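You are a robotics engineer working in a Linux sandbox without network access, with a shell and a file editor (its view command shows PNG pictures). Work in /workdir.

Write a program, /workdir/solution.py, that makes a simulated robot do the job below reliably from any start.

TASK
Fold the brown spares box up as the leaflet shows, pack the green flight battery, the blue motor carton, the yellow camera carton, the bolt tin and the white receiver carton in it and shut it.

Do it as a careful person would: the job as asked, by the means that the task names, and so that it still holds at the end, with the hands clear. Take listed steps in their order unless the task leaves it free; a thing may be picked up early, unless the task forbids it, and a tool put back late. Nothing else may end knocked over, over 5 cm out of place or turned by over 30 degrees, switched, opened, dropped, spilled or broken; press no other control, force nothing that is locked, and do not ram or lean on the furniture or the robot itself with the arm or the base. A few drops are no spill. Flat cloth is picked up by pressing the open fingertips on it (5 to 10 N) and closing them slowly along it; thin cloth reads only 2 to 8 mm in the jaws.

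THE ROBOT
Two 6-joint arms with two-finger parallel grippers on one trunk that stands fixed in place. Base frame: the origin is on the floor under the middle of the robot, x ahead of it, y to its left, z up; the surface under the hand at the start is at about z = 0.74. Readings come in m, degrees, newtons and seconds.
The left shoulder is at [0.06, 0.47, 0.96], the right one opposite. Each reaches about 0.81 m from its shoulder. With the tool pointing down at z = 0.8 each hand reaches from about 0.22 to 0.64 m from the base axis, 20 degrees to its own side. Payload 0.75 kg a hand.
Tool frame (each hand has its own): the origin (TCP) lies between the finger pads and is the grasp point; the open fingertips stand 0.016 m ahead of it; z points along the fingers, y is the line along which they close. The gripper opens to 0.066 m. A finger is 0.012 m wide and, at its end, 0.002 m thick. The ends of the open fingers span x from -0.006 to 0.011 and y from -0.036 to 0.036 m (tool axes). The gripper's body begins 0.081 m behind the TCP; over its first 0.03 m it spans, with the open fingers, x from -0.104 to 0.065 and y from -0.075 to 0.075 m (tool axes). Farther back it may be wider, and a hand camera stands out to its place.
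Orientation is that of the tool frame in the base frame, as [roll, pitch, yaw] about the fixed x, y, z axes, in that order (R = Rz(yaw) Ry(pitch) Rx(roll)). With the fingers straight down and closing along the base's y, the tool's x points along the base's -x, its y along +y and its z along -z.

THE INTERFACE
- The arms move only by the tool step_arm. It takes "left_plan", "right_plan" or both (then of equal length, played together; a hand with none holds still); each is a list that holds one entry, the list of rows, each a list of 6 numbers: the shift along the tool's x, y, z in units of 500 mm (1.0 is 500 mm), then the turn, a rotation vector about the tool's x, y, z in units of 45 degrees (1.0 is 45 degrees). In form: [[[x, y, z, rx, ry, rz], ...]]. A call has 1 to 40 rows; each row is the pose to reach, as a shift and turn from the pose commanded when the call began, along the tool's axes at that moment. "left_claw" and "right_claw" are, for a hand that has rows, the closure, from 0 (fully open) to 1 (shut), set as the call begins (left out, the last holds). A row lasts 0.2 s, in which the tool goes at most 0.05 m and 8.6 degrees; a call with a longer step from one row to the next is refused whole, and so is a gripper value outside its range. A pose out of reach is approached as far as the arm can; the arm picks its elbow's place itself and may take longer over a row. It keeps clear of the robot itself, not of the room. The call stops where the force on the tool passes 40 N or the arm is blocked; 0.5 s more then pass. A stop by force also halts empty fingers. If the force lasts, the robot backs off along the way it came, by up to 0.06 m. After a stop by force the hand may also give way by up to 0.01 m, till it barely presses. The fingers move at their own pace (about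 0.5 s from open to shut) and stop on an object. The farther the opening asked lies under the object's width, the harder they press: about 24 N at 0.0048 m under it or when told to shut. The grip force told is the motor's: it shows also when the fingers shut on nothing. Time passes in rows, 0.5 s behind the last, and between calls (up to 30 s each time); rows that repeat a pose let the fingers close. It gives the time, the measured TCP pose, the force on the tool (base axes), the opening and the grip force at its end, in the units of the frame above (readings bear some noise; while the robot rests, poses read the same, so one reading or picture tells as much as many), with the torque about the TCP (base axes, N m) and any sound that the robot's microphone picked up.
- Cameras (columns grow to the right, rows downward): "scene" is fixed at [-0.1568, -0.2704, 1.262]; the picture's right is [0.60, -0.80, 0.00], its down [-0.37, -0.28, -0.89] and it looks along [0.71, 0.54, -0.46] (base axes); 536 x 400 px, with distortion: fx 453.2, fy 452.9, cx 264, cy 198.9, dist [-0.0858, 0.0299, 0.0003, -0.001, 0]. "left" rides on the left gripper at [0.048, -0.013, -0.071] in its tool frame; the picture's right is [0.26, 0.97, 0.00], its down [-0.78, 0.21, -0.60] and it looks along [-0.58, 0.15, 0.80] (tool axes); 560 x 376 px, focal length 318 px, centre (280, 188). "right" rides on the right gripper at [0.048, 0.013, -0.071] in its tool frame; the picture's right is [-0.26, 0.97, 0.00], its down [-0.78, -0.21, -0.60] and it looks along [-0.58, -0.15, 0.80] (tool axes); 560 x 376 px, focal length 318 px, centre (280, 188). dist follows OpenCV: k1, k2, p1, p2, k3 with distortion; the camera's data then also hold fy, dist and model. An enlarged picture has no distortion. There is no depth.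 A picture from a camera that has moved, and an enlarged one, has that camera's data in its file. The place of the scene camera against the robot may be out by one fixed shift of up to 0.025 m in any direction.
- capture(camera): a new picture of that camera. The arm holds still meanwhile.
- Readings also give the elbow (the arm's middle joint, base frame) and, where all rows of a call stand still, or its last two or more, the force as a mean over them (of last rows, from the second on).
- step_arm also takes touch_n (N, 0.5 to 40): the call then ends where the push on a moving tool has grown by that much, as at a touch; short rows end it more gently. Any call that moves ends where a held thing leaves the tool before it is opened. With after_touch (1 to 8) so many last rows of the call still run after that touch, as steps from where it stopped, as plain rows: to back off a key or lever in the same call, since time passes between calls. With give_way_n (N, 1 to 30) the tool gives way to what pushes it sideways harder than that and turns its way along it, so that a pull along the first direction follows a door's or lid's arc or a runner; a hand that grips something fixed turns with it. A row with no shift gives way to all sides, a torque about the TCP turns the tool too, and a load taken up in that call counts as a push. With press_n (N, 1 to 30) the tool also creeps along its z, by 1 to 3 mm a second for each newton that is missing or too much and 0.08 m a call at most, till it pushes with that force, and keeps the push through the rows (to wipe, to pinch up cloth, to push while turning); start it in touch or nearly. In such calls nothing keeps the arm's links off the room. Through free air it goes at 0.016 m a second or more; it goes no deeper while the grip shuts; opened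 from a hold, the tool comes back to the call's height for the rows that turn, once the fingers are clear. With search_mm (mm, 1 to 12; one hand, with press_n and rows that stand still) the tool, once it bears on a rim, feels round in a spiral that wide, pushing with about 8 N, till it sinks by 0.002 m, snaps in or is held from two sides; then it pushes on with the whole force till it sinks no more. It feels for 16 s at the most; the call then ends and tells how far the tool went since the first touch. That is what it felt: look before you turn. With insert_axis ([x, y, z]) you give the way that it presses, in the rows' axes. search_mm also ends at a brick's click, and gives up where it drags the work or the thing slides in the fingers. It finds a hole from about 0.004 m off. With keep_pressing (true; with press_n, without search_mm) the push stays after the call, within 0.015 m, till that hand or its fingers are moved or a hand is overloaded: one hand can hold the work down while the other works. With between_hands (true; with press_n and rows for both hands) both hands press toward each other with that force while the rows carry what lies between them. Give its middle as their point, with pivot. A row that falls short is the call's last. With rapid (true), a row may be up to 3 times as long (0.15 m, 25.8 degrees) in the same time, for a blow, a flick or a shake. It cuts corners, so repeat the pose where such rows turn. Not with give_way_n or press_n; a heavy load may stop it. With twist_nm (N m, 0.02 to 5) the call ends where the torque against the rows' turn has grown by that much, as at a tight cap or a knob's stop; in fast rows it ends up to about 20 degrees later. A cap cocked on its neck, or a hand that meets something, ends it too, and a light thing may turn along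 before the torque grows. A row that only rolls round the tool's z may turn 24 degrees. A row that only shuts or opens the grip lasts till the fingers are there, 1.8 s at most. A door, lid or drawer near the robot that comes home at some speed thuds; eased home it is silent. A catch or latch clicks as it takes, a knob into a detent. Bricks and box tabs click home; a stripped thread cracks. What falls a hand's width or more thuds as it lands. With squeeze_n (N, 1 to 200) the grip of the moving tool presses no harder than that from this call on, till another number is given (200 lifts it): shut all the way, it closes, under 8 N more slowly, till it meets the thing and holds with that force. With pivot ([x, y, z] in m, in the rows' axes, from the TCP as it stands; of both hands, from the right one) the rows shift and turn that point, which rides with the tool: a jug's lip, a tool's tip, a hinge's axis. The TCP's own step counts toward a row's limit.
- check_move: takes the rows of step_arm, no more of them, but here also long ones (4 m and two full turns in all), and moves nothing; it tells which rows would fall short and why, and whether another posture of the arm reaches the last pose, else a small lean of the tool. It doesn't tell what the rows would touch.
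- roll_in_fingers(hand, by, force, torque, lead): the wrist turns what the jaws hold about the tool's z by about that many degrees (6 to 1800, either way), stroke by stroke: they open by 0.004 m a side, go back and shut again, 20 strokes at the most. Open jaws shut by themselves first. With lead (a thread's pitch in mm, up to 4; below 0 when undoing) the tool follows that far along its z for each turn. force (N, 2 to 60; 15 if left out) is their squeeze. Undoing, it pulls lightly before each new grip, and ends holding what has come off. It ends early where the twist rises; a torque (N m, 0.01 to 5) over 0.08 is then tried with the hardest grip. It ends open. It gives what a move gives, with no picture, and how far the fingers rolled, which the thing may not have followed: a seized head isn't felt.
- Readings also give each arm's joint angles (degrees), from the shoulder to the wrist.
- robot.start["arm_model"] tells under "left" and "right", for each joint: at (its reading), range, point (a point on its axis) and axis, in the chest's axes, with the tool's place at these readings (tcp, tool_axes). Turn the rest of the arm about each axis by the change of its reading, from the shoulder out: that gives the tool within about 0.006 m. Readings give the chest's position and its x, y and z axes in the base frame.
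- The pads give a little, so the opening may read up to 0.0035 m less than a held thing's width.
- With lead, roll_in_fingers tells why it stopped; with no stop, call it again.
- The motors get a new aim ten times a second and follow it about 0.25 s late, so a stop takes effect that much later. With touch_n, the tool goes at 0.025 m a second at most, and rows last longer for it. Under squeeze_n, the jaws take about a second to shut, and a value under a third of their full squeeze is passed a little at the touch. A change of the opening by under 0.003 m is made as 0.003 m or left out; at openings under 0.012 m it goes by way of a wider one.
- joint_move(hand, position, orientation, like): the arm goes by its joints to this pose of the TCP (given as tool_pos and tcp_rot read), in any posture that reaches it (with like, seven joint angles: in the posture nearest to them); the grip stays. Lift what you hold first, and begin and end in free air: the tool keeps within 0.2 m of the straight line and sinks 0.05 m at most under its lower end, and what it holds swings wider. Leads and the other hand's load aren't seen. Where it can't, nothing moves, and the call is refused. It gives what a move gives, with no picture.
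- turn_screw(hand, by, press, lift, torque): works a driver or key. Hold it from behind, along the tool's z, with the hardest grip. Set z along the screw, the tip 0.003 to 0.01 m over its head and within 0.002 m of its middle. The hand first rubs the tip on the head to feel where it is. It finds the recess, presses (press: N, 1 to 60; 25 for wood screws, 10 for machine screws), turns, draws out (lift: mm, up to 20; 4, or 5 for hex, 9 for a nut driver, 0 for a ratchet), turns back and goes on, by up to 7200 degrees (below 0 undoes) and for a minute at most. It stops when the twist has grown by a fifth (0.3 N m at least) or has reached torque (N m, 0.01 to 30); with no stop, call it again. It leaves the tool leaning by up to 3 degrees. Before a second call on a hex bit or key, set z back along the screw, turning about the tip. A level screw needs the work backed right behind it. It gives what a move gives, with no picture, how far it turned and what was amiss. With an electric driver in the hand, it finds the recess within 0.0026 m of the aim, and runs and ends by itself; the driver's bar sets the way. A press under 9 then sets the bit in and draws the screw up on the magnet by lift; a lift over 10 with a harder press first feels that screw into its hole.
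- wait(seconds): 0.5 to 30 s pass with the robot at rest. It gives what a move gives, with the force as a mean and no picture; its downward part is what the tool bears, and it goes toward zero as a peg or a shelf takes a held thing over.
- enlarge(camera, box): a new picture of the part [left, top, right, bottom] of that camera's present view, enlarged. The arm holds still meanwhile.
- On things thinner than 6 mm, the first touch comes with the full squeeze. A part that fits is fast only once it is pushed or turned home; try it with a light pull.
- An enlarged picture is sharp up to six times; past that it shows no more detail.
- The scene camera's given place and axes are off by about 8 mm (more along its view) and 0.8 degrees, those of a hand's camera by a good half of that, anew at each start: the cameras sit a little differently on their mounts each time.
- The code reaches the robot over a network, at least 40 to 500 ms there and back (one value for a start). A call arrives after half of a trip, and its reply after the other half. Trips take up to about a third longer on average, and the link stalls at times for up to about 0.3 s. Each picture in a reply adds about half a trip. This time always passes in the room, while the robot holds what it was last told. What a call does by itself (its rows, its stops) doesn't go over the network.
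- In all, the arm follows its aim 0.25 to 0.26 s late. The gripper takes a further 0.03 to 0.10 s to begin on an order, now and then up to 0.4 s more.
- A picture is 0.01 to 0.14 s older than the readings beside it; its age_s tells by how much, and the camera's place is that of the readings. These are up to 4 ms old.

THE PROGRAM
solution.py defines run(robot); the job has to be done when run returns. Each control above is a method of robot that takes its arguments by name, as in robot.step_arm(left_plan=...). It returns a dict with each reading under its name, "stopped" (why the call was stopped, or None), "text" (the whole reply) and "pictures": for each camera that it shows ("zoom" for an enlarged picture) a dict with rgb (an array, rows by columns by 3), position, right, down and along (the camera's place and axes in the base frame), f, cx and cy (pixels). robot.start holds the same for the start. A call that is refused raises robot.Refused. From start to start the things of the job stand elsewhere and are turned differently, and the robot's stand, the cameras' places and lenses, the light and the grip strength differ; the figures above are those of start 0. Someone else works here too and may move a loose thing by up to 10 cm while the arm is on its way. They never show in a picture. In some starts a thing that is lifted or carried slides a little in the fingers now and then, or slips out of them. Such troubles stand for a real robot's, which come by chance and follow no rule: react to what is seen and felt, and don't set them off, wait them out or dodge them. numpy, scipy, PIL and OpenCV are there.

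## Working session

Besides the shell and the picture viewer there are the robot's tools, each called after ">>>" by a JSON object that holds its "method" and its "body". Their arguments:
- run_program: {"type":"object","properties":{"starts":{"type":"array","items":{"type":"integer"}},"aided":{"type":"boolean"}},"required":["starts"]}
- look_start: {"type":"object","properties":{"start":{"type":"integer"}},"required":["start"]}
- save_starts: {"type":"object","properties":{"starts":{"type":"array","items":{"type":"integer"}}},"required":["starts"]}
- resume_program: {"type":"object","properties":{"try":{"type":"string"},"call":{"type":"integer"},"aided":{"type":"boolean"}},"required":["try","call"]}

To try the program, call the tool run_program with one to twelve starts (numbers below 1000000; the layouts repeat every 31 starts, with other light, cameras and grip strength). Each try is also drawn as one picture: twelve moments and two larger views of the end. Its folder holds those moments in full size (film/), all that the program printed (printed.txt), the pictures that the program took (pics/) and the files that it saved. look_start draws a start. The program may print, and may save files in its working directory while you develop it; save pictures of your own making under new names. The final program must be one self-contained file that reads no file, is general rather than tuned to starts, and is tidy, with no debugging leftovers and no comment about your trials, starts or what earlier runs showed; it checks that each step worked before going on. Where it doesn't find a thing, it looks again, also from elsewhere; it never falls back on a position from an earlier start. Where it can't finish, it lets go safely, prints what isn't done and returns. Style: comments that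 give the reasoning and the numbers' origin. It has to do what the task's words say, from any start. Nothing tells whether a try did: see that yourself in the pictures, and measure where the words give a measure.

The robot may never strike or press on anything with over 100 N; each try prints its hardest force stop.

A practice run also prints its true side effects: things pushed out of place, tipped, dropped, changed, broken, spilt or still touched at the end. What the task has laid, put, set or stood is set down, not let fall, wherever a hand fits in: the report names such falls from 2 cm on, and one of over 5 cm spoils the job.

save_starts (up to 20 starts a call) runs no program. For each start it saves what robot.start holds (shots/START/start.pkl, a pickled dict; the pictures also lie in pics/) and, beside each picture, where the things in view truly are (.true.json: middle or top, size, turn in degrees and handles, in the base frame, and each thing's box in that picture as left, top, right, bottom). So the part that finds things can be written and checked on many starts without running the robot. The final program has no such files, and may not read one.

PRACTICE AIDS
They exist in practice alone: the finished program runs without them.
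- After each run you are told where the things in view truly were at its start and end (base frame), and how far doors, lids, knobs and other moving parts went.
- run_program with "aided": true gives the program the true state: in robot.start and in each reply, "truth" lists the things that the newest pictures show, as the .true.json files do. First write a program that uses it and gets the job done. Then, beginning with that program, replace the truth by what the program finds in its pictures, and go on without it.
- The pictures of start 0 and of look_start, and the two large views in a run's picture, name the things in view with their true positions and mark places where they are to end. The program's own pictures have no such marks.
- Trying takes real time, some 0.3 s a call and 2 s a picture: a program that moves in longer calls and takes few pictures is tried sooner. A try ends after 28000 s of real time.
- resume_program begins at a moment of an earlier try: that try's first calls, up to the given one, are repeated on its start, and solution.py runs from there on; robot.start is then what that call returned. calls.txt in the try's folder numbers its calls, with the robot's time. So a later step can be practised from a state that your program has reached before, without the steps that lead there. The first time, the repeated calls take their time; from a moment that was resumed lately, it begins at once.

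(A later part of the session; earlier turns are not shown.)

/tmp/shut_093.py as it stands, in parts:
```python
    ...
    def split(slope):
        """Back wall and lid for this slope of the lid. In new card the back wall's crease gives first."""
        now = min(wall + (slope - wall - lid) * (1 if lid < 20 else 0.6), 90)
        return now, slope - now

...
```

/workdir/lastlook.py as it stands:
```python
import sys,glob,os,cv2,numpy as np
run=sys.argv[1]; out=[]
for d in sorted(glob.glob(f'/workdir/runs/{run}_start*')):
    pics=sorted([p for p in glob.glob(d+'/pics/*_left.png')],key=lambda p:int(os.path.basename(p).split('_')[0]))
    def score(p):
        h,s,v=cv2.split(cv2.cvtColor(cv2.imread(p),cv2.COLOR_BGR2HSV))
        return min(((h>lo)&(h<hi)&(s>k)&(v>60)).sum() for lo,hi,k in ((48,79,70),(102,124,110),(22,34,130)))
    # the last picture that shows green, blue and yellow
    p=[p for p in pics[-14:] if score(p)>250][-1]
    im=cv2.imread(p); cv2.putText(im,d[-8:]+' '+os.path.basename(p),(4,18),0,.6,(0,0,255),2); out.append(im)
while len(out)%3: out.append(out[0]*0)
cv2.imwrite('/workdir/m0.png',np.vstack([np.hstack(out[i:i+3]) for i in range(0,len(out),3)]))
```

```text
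truly, at the start (base frame, m): brown spares box middle [0.513, 0.369, 0.741], turned 174.0 degrees; green flight battery middle [0.47, -0.066, 0.76], turned -77.0 degrees; brown spares box inside top [0.513, 0.368, 0.743], turned 174.0 degrees; blue motor carton middle [0.339, -0.077, 0.759], turned -76.0 degrees; yellow camera carton middle [0.413, -0.115, 0.759], turned -85.0 degrees; bolt tin middle [0.539, -0.101, 0.756], turned -80.0 degrees; white receiver carton middle [0.571, -0.03, 0.756], turned -86.0 degrees; brown spares box right back ear middle [0.379, 0.267, 0.741], turned to 0.0 degrees (shut 90.0, open 0.0); brown spares box right lid wing middle [0.376, 0.151, 0.741], turned to 0.0 degrees (shut 90.0, open 0.0); brown spares box back wall middle [0.5, 0.253, 0.741], turned to -0.0 degrees (shut 90.0, open 0.0); brown spares box lid middle [0.487, 0.141, 0.741], turned to 0.0 degrees (shut 90.0, open 0.0); brown spares box right side middle [0.392, 0.383, 0.741], turned to 0.0 degrees (shut 90.0, open 0.0); brown spares box lid flap middle [0.475, 0.035, 0.741], turned to 0.0 degrees (shut 90.0, open 0.0); black tray middle [0.439, -0.518, 0.757], turned -90.0 degrees; brown spares box left lid wing middle [0.598, 0.126, 0.741], turned to 0.0 degrees (shut 90.0, open 0.0); brown spares box left back ear middle [0.621, 0.24, 0.741], turned to 0.0 degrees (shut 90.0, open 0.0)
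truly, at the end (base frame, m): brown spares box wall top middle [0.431, 0.476, 0.793], turned to 83.5 degrees (shut 90.0, open 0.0); brown spares box lid middle [0.421, 0.381, 0.793], turned to 92.2 degrees (shut 90.0, open 0.0); brown spares box inner wall middle [0.43, 0.473, 0.768], turned to 95.7 degrees (shut 90.0, open 0.0); brown spares box front wall middle [0.431, 0.48, 0.767], turned to 89.5 degrees (shut 90.0, open 0.0); brown spares box left side middle [0.519, 0.379, 0.767], turned to 89.2 degrees (shut 90.0, open 0.0); brown spares box right lid wing middle [0.33, 0.394, 0.773], turned to 87.8 degrees (shut 90.0, open 0.0); brown spares box right side middle [0.326, 0.398, 0.767], turned to 89.2 degrees (shut 90.0, open 0.0); purple antenna middle [0.539, -0.32, 0.773], turned -90.0 degrees; brown spares box back wall middle [0.413, 0.296, 0.767], turned to 87.5 degrees (shut 90.0, open 0.0); black tray middle [0.439, -0.518, 0.757], turned -90.0 degrees; video goggles middle [0.414, -0.29, 0.766], turned -90.0 degrees; purple antenna middle [0.539, -0.26, 0.773], turned -90.0 degrees; antenna holder middle [0.539, -0.29, 0.749], turned -90.0 degrees
truly, parts that move: brown spares box right back ear turns from 90 (shut) to 0 (open) degrees: 0 at the start, -20.2 to 164.9 on the way, 89.6 at the end; brown spares box right lid wing turns from 90 (shut) to 0 (open) degrees: 0 at the start, -0.1 to 166 on the way, 87.8 at the end; brown spares box back wall turns from 90 (shut) to 0 (open) degrees: -0 at the start, -0.3 to 90.5 on the way, 87.5 at the end; brown spares box lid turns from 90 (shut) to 0 (open) degrees: 0 at the start, -2 to 92.2 on the way, 92.2 at the end; brown spares box right side turns from 90 (shut) to 0 (open) degrees: 0 at the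 start, -0.1 to 146.4 on the way, 89.2 at the end; brown spares box lid flap turns from 90 (shut) to 0 (open) degrees: 0 at the start, -0.1 to 124.7 on the way, 87.5 at the end; brown spares box left lid wing turns from 90 (shut) to 0 (open) degrees: 0 at the start, -0.1 to 168.7 on the way, 88.3 at the end; brown spares box left back ear turns from 90 (shut) to 0 (open) degrees: 0 at the start, -17.1 to 164.9 on the way, 89.6 at the end
lock the front wall: stopped in row 5 (left hand): the force on the tool passed its limit at 47 N (the readings are from after the stop); the commanded pose is now the measured one
pack the white receiver carton: it is no longer where it was
The box is folded, packed and shut.

start 123456: the program ran to its end; ended at 1747 s after 868 calls; force stops 0; side effects: none; picture: runs/103_start123456/film.png
truly, at the start (base frame, m): brown spares box middle [0.411, 0.402, 0.741], turned 149.0 degrees; green flight battery middle [0.446, -0.092, 0.76], turned -93.0 degrees; brown spares box inside top [0.41, 0.4, 0.743], turned 149.0 degrees; blue motor carton middle [0.318, -0.066, 0.759], turned -92.0 degrees; yellow camera carton middle [0.378, -0.123, 0.759], turned -101.0 degrees; bolt tin middle [0.503, -0.145, 0.756], turned -96.0 degrees; white receiver carton middle [0.553, -0.086, 0.756], turned -102.0 degrees; picking board middle [0.431, -0.102, 0.743], turned -96.0 degrees; video goggles middle [0.415, -0.29, 0.766], turned -90.0 degrees; brown spares box left lid wing middle [0.388, 0.145, 0.741], turned to 0.0 degrees (shut 90.0, open 0.0); brown spares box lid middle [0.293, 0.205, 0.741], turned to -0.0 degrees (shut 90.0, open 0.0); brown spares box back wall middle [0.351, 0.301, 0.741], turned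 to -0.0 degrees (shut 90.0, open 0.0); brown spares box left back ear middle [0.456, 0.239, 0.741], turned to 0.0 degrees (shut 90.0, open 0.0); purple antenna middle [0.539, -0.26, 0.773], turned -90.0 degrees; brown spares box lid flap middle [0.238, 0.113, 0.741], turned to 0.0 degrees (shut 90.0, open 0.0); brown spares box right lid wing middle [0.195, 0.26, 0.741], turned to 0.0 degrees (shut 90.0, open 0.0)
truly, at the end (base frame, m): brown spares box lid middle [0.409, 0.41, 0.792], turned to 92.6 degrees (shut 90.0, open 0.0); brown spares box wall top middle [0.415, 0.505, 0.793], turned to 82.9 degrees (shut 90.0, open 0.0); brown spares box inner wall middle [0.415, 0.502, 0.768], turned to 96.2 degrees (shut 90.0, open 0.0); brown spares box left side middle [0.506, 0.411, 0.767], turned to 89.3 degrees (shut 90.0, open 0.0); brown spares box front wall middle [0.416, 0.509, 0.767], turned to 89.5 degrees (shut 90.0, open 0.0); brown spares box right lid wing middle [0.317, 0.419, 0.772], turned to 87.9 degrees (shut 90.0, open 0.0); brown spares box back wall middle [0.404, 0.325, 0.767], turned to 87.5 degrees (shut 90.0, open 0.0); purple antenna middle [0.539, -0.32, 0.773], turned -90.0 degrees; brown spares box right side middle [0.313, 0.423, 0.767], turned to 89.3 degrees (shut 90.0, open 0.0); black tray middle [0.439, -0.518, 0.757], turned -90.0 degrees; video goggles middle [0.415, -0.29, 0.766], turned -90.0 degrees; purple antenna middle [0.539, -0.26, 0.773], turned -90.0 degrees; antenna holder middle [0.539, -0.29, 0.749], turned -90.0 degrees
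truly, parts that move: brown spares box left lid wing turns from 90 (shut) to 0 (open) degrees: 0 at the start, -0.1 to 168.6 on the way, 88.7 at the end; brown spares box lid turns from 90 (shut) to 0 (open) degrees: -0 at the start, -2.7 to 92.6 on the way, 92.6 at the end; brown spares box back wall turns from 90 (shut) to 0 (open) degrees: -0 at the start, -0.2 to 90.5 on the way, 87.5 at the end; brown spares box left back ear turns from 90 (shut) to 0 (open) degrees: 0 at the start, -20.6 to 164.2 on the way, 89.6 at the end; brown spares box lid flap turns from 90 (shut) to 0 (open) degrees: 0 at the start, -0.1 to 120.6 on the way, 87.1 at the end; brown spares box right lid wing turns from 90 (shut) to 0 (open) degrees: 0 at the start, -0.1 to 167.5 on the way, 87.9 at the end; brown spares box front wall turns from 90 (shut) to 0 (open) degrees: -0 at the start, -0.2 to 91.8 on the way, 89.5 at the end; brown spares box wall top turns from 90 (shut) to 0 (open) degrees: -0 at the start, -0.1 to 110.3 on the way, 82.9 at the end
The box is folded, packed and shut.

start 500003: the program ran to its end; ended at 1795 s after 909 calls; force stops 0; side effects: none; picture: runs/103_start500003/film.png
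truly, at the start (base frame, m): brown spares box middle [0.433, 0.398, 0.741], turned -173.0 degrees; green flight battery middle [0.486, -0.074, 0.76], turned -91.0 degrees; brown spares box inside top [0.433, 0.397, 0.743], turned -173.0 degrees; blue motor carton middle [0.357, -0.053, 0.759], turned -90.0 degrees; yellow camera carton middle [0.419, -0.107, 0.759], turned -99.0 degrees; bolt tin middle [0.544, -0.125, 0.756], turned -94.0 degrees; white receiver carton middle [0.593, -0.064, 0.756], turned -100.0 degrees; picking board middle [0.471, -0.085, 0.743], turned -94.0 degrees; brown spares box lid flap middle [0.475, 0.064, 0.741], turned to 0.0 degrees (shut 90.0, open 0.0); brown spares box right back ear middle [0.327, 0.267, 0.741], turned to 0.0 degrees (shut 90.0, open 0.0); brown spares box back wall middle [0.448, 0.282, 0.741], turned to -0.0 degrees (shut 90.0, open 0.0); brown spares box right lid wing middle [0.351, 0.154, 0.741], turned to 0.0 degrees (shut 90.0, open 0.0); video goggles middle [0.414, -0.29, 0.766], turned -90.0 degrees; brown spares box lid middle [0.462, 0.171, 0.741], turned to 0.0 degrees (shut 90.0, open 0.0); brown spares box right side middle [0.312, 0.383, 0.741], turned to 0.0 degrees (shut 90.0, open 0.0); purple antenna middle [0.539, -0.26, 0.773], turned -90.0 degrees
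truly, at the end (base frame, m): brown spares box lid middle [0.423, 0.401, 0.791], turned to 93.0 degrees (shut 90.0, open 0.0); brown spares box wall top middle [0.427, 0.496, 0.793], turned to 82.1 degrees (shut 90.0, open 0.0); brown spares box inner wall middle [0.427, 0.492, 0.768], turned to 97.0 degrees (shut 90.0, open 0.0); brown spares box front wall middle [0.428, 0.499, 0.767], turned to 89.5 degrees (shut 90.0, open 0.0); brown spares box left side middle [0.52, 0.403, 0.767], turned to 89.4 degrees (shut 90.0, open 0.0); brown spares box right lid wing middle [0.331, 0.408, 0.771], turned to 87.9 degrees (shut 90.0, open 0.0); purple antenna middle [0.539, -0.32, 0.773], turned -90.0 degrees; brown spares box right side middle [0.327, 0.412, 0.767], turned to 89.4 degrees (shut 90.0, open 0.0); brown spares box back wall middle [0.419, 0.315, 0.767], turned to 87.8 degrees (shut 90.0, open 0.0); black tray middle [0.439, -0.518, 0.757], turned -90.0 degrees; video goggles middle [0.414, -0.29, 0.766], turned -90.0 degrees; purple antenna middle [0.539, -0.26, 0.773], turned -90.0 degrees; antenna holder middle [0.539, -0.29, 0.749], turned -90.0 degrees
truly, parts that move: brown spares box lid flap turns from 90 (shut) to 0 (open) degrees: 0 at the start, -0.1 to 126 on the way, 86.8 at the end; brown spares box right back ear turns from 90 (shut) to 0 (open) degrees: 0 at the start, -20.3 to 163.5 on the way, 89.9 at the end; brown spares box back wall turns from 90 (shut) to 0 (open) degrees: -0 at the start, -0.4 to 90.5 on the way, 87.8 at the end; brown spares box right lid wing turns from 90 (shut) to 0 (open) degrees: 0 at the start, -0.1 to 167.8 on the way, 87.9 at the end; brown spares box lid turns from 90 (shut) to 0 (open) degrees: 0 at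 the start, -2.2 to 93 on the way, 93 at the end; brown spares box right side turns from 90 (shut) to 0 (open) degrees: 0 at the start, -0.1 to 146.3 on the way, 89.4 at the end; brown spares box front wall turns from 90 (shut) to 0 (open) degrees: -0 at the start, -0.2 to 91.7 on the way, 89.5 at the end; brown spares box left side turns from 90 (shut) to 0 (open) degrees: 0 at the start, -0.1 to 146.5 on the way, 89.4 at the end
pack the green flight battery: it is no longer where it was
The box is folded, packed and shut.

start 999001: the program ran to its end; ended at 1912 s after 926 calls; force stops 1, the hardest at 40 N; side effects: none; picture: runs/103_start999001/film.png
truly, at the start (base frame, m): brown spares box middle [0.469, 0.143, 0.741], turned 178.0 degrees; green flight battery middle [0.482, -0.302, 0.76], turned -91.0 degrees; brown spares box inside top [0.469, 0.141, 0.743], turned 178.0 degrees; blue motor carton middle [0.353, -0.281, 0.759], turned -90.0 degrees; yellow camera carton middle [0.415, -0.336, 0.759], turned -99.0 degrees; bolt tin middle [0.541, -0.352, 0.756], turned -94.0 degrees; white receiver carton middle [0.589, -0.291, 0.756], turned -100.0 degrees; video goggles middle [0.414, -0.49, 0.766], turned -90.0 degrees; brown spares box right back ear middle [0.344, 0.03, 0.741], turned to 0.0 degrees (shut 90.0, open 0.0); picking board middle [0.467, -0.313, 0.743], turned -94.0 degrees; brown spares box right side middle [0.347, 0.147, 0.741], turned to 0.0 degrees (shut 90.0, open 0.0); brown spares box right lid wing middle [0.35, -0.086, 0.741], turned to 0.0 degrees (shut 90.0, open 0.0); purple antenna middle [0.539, -0.46, 0.773], turned -90.0 degrees; brown spares box lid flap middle [0.458, -0.194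, 0.741], turned to 0.0 degrees (shut 90.0, open 0.0); brown spares box back wall middle [0.465, 0.025, 0.741], turned to -0.0 degrees (shut 90.0, open 0.0); purple antenna middle [0.539, -0.52, 0.773], turned -90.0 degrees
truly, at the end (base frame, m): brown spares box wall top middle [0.408, 0.404, 0.793], turned to 81.9 degrees (shut 90.0, open 0.0); brown spares box lid middle [0.397, 0.31, 0.792], turned to 92.7 degrees (shut 90.0, open 0.0); brown spares box lid flap middle [0.407, 0.396, 0.771], turned to 87.0 degrees (shut 90.0, open 0.0); purple antenna middle [0.539, -0.46, 0.773], turned -90.0 degrees; brown spares box inner wall middle [0.408, 0.401, 0.768], turned to 97.2 degrees (shut 90.0, open 0.0); brown spares box front wall middle [0.409, 0.408, 0.767], turned to 89.5 degrees (shut 90.0, open 0.0); purple antenna middle [0.539, -0.52, 0.773], turned -90.0 degrees; video goggles middle [0.414, -0.49, 0.766], turned -90.0 degrees; folded orange t-shirt middle [0.444, 0.582, 0.771], turned -89.0 degrees; brown spares box left side middle [0.494, 0.305, 0.767], turned to 89.3 degrees (shut 90.0, open 0.0); antenna holder middle [0.539, -0.49, 0.749], turned -90.0 degrees; brown spares box right lid wing middle [0.305, 0.324, 0.772], turned to 87.9 degrees (shut 90.0, open 0.0); brown spares box right side middle [0.301, 0.329, 0.767], turned to 89.3 degrees (shut 90.0, open 0.0); picking board middle [0.467, -0.313, 0.743], turned -94.0 degrees; folded orange t-shirt middle [0.452, 0.587, 0.75], turned -91.0 degrees; brown spares box back wall middle [0.386, 0.225, 0.767], turned to 87.5 degrees (shut 90.0, open 0.0)
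truly, parts that move: brown spares box right back ear turns from 90 (shut) to 0 (open) degrees: 0 at the start, -24.8 to 162.9 on the way, 89.6 at the end; brown spares box right side turns from 90 (shut) to 0 (open) degrees: 0 at the start, -0.1 to 147.9 on the way, 89.3 at the end; brown spares box right lid wing turns from 90 (shut) to 0 (open) degrees: 0 at the start, -0.1 to 166.4 on the way, 87.9 at the end; brown spares box lid flap turns from 90 (shut) to 0 (open) degrees: 0 at the start, -0.1 to 121.6 on the way, 87 at the end; brown spares box back wall turns from 90 (shut) to 0 (open) degrees: -0 at the start, -0.2 to 90.5 on the way, 87.5 at the end; brown spares box lid turns from 90 (shut) to 0 (open) degrees: 0 at the start, -1.1 to 92.7 on the way, 92.7 at the end; brown spares box inner wall turns from 90 (shut) to 0 (open) degrees: -0 at the start, -0 to 109.3 on the way, 97.2 at the end; brown spares box wall top turns from 90 (shut) to 0 (open) degrees: -0 at the start, -0 to 104.4 on the way, 81.9 at the end
fold the right lid wing up: stopped in row 1 (left hand): the force on the tool passed its limit at 40 N (the readings are from after the stop); the commanded pose is now the measured one
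pack the yellow camera carton: it is no longer where it was
The box is folded, packed and shut.
```

```bash
cd /workdir; cmp solution.py good_102.py && cmp solution.py runs/103_start142/solution.py && echo same; python3 lastlook.py 103; cp m0.png m1.png
python3 - <<'E'
import glob,cv2,numpy as np
out=[]
for d in sorted(glob.glob('/workdir/runs/10[23]_start*')):
    im=cv2.imread(sorted(glob.glob(d+'/film/*.png'))[-1]); im=cv2.resize(im[60:400,100:520],(280,227),interpolation=cv2.INTER_AREA); cv2.putText(im,d.split('start')[1],(4,16),0,.55,(0,0,255),2); out.append(im)
cv2.imwrite('/workdir/m0.png',np.vstack([np.hstack(out[i:i+6]) for i in range(0,24,6)]))
E
grep -h -v "^The box is" runs/10[23]_start*/printed.txt | cut -c1-110 | sort | uniq -c; grep -n "open(\|pickle\|truth\|imread\|imwrite" solution.py
```

```text
same
      1 fold the left side up: stopped in row 7 (left hand): the force on the tool passed its limit at 40 N (the readi
      2 fold the right lid wing up: stopped in row 1 (left hand): the force on the tool passed its limit at 40 N (the 
      1 lock the front wall: stopped in row 5 (left hand): the force on the tool passed its limit at 47 N (the reading
      2 pack the blue motor carton: it is no longer where it was
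      2 pack the bolt tin: it is no longer where it was
      1 pack the green flight battery: it is no longer where it was
      1 pack the green flight battery: stopped in row 4 (right hand): the held thing left the tool; the commanded pose
      2 pack the white receiver carton: it is no longer where it was
      2 pack the yellow camera carton: it is no longer where it was
```

View /workdir/m1.png

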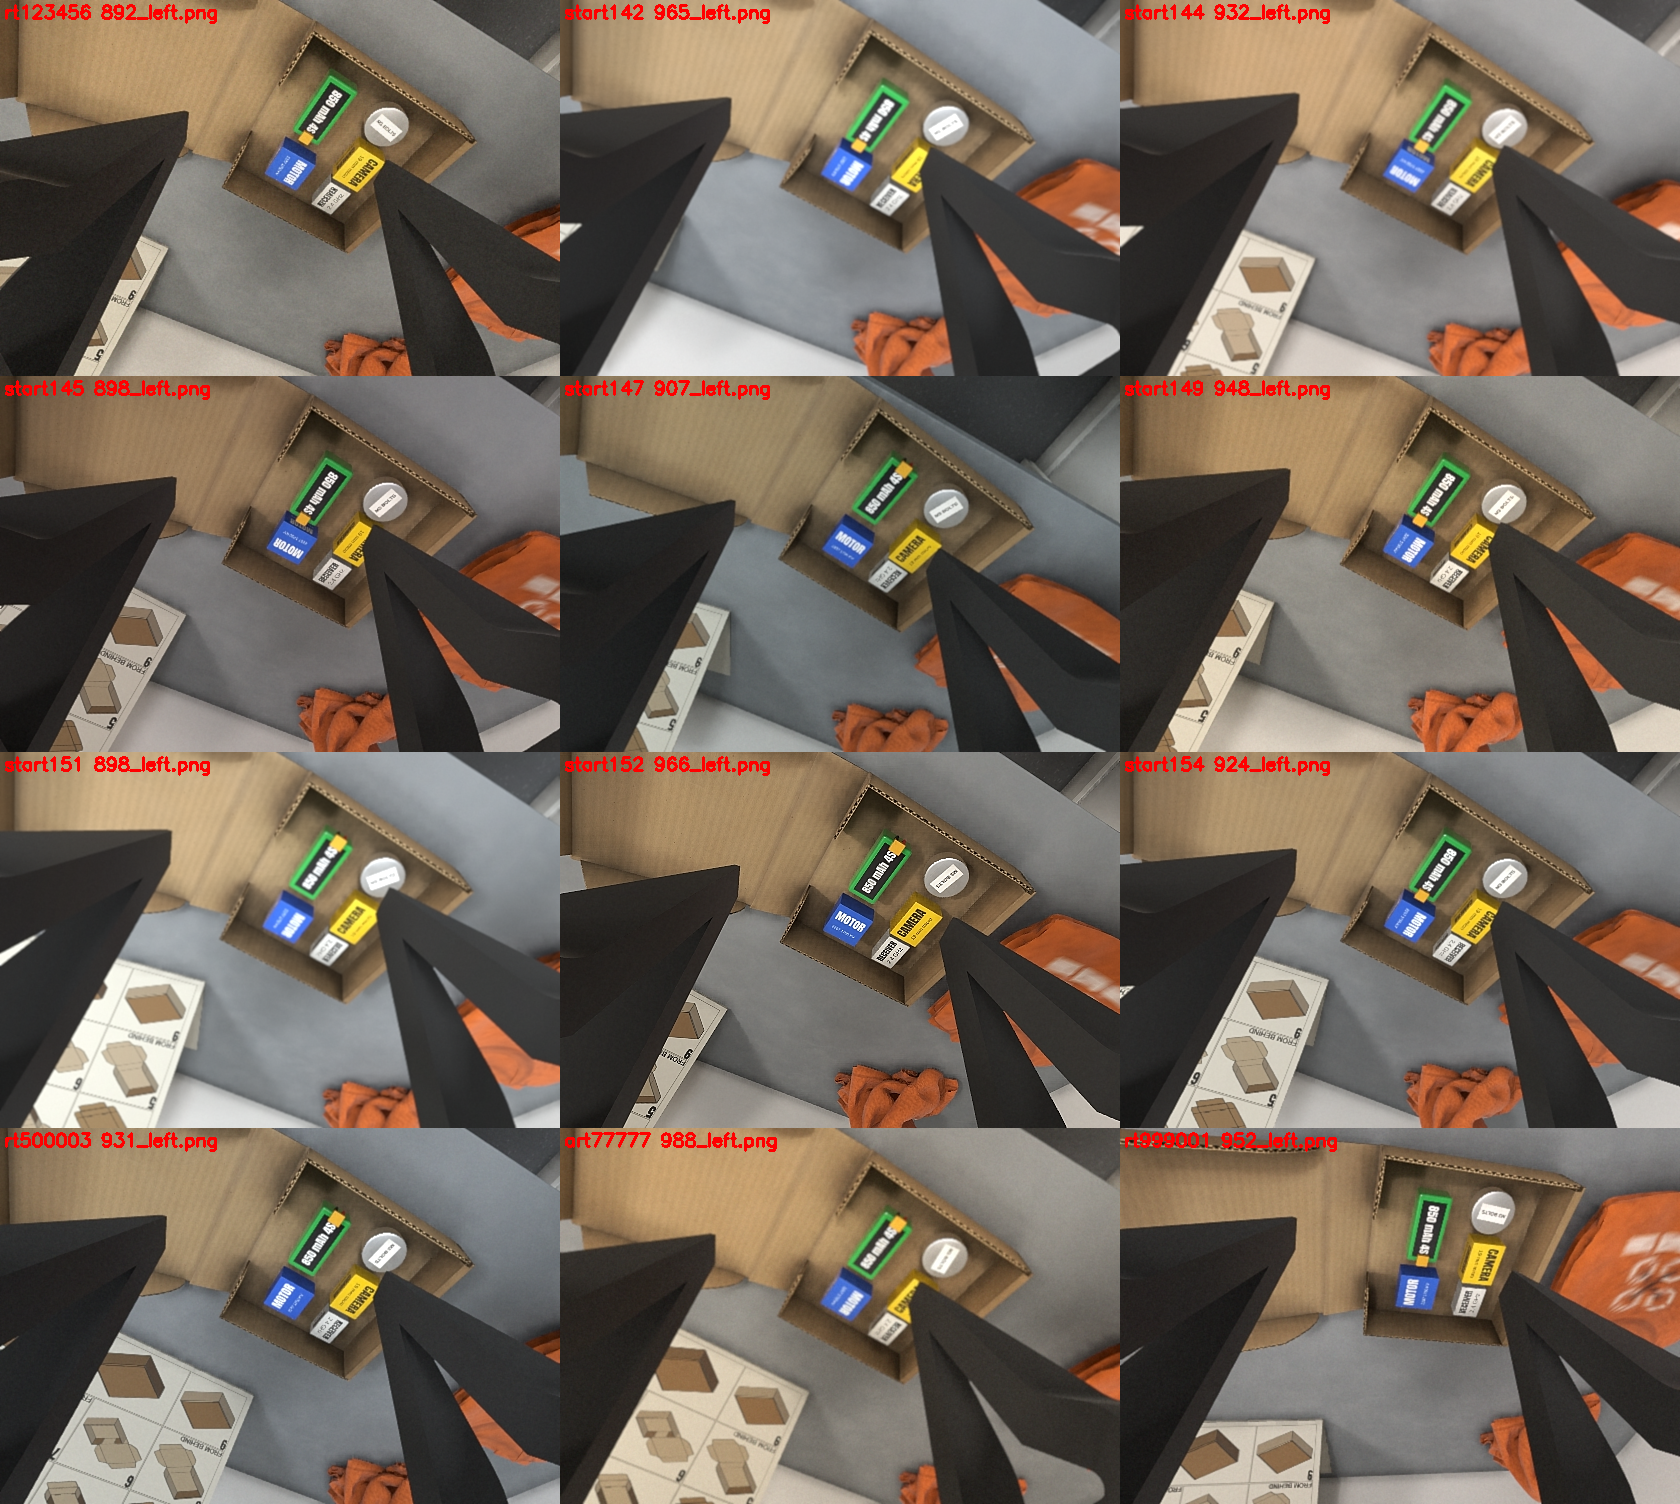

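View /workdir/m0.png

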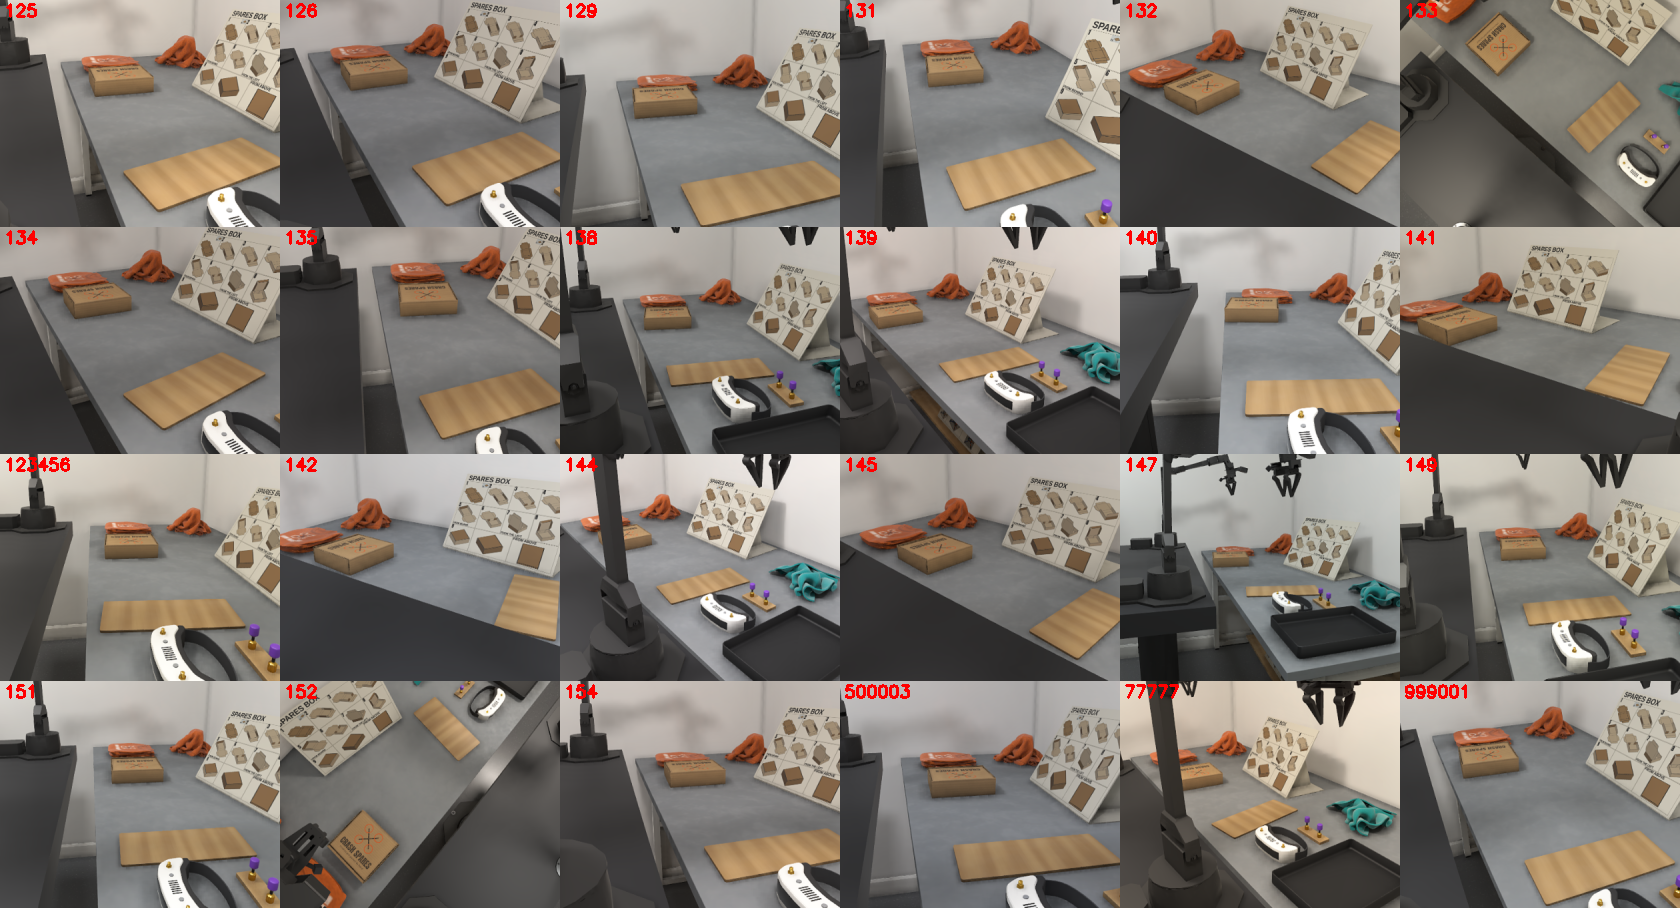

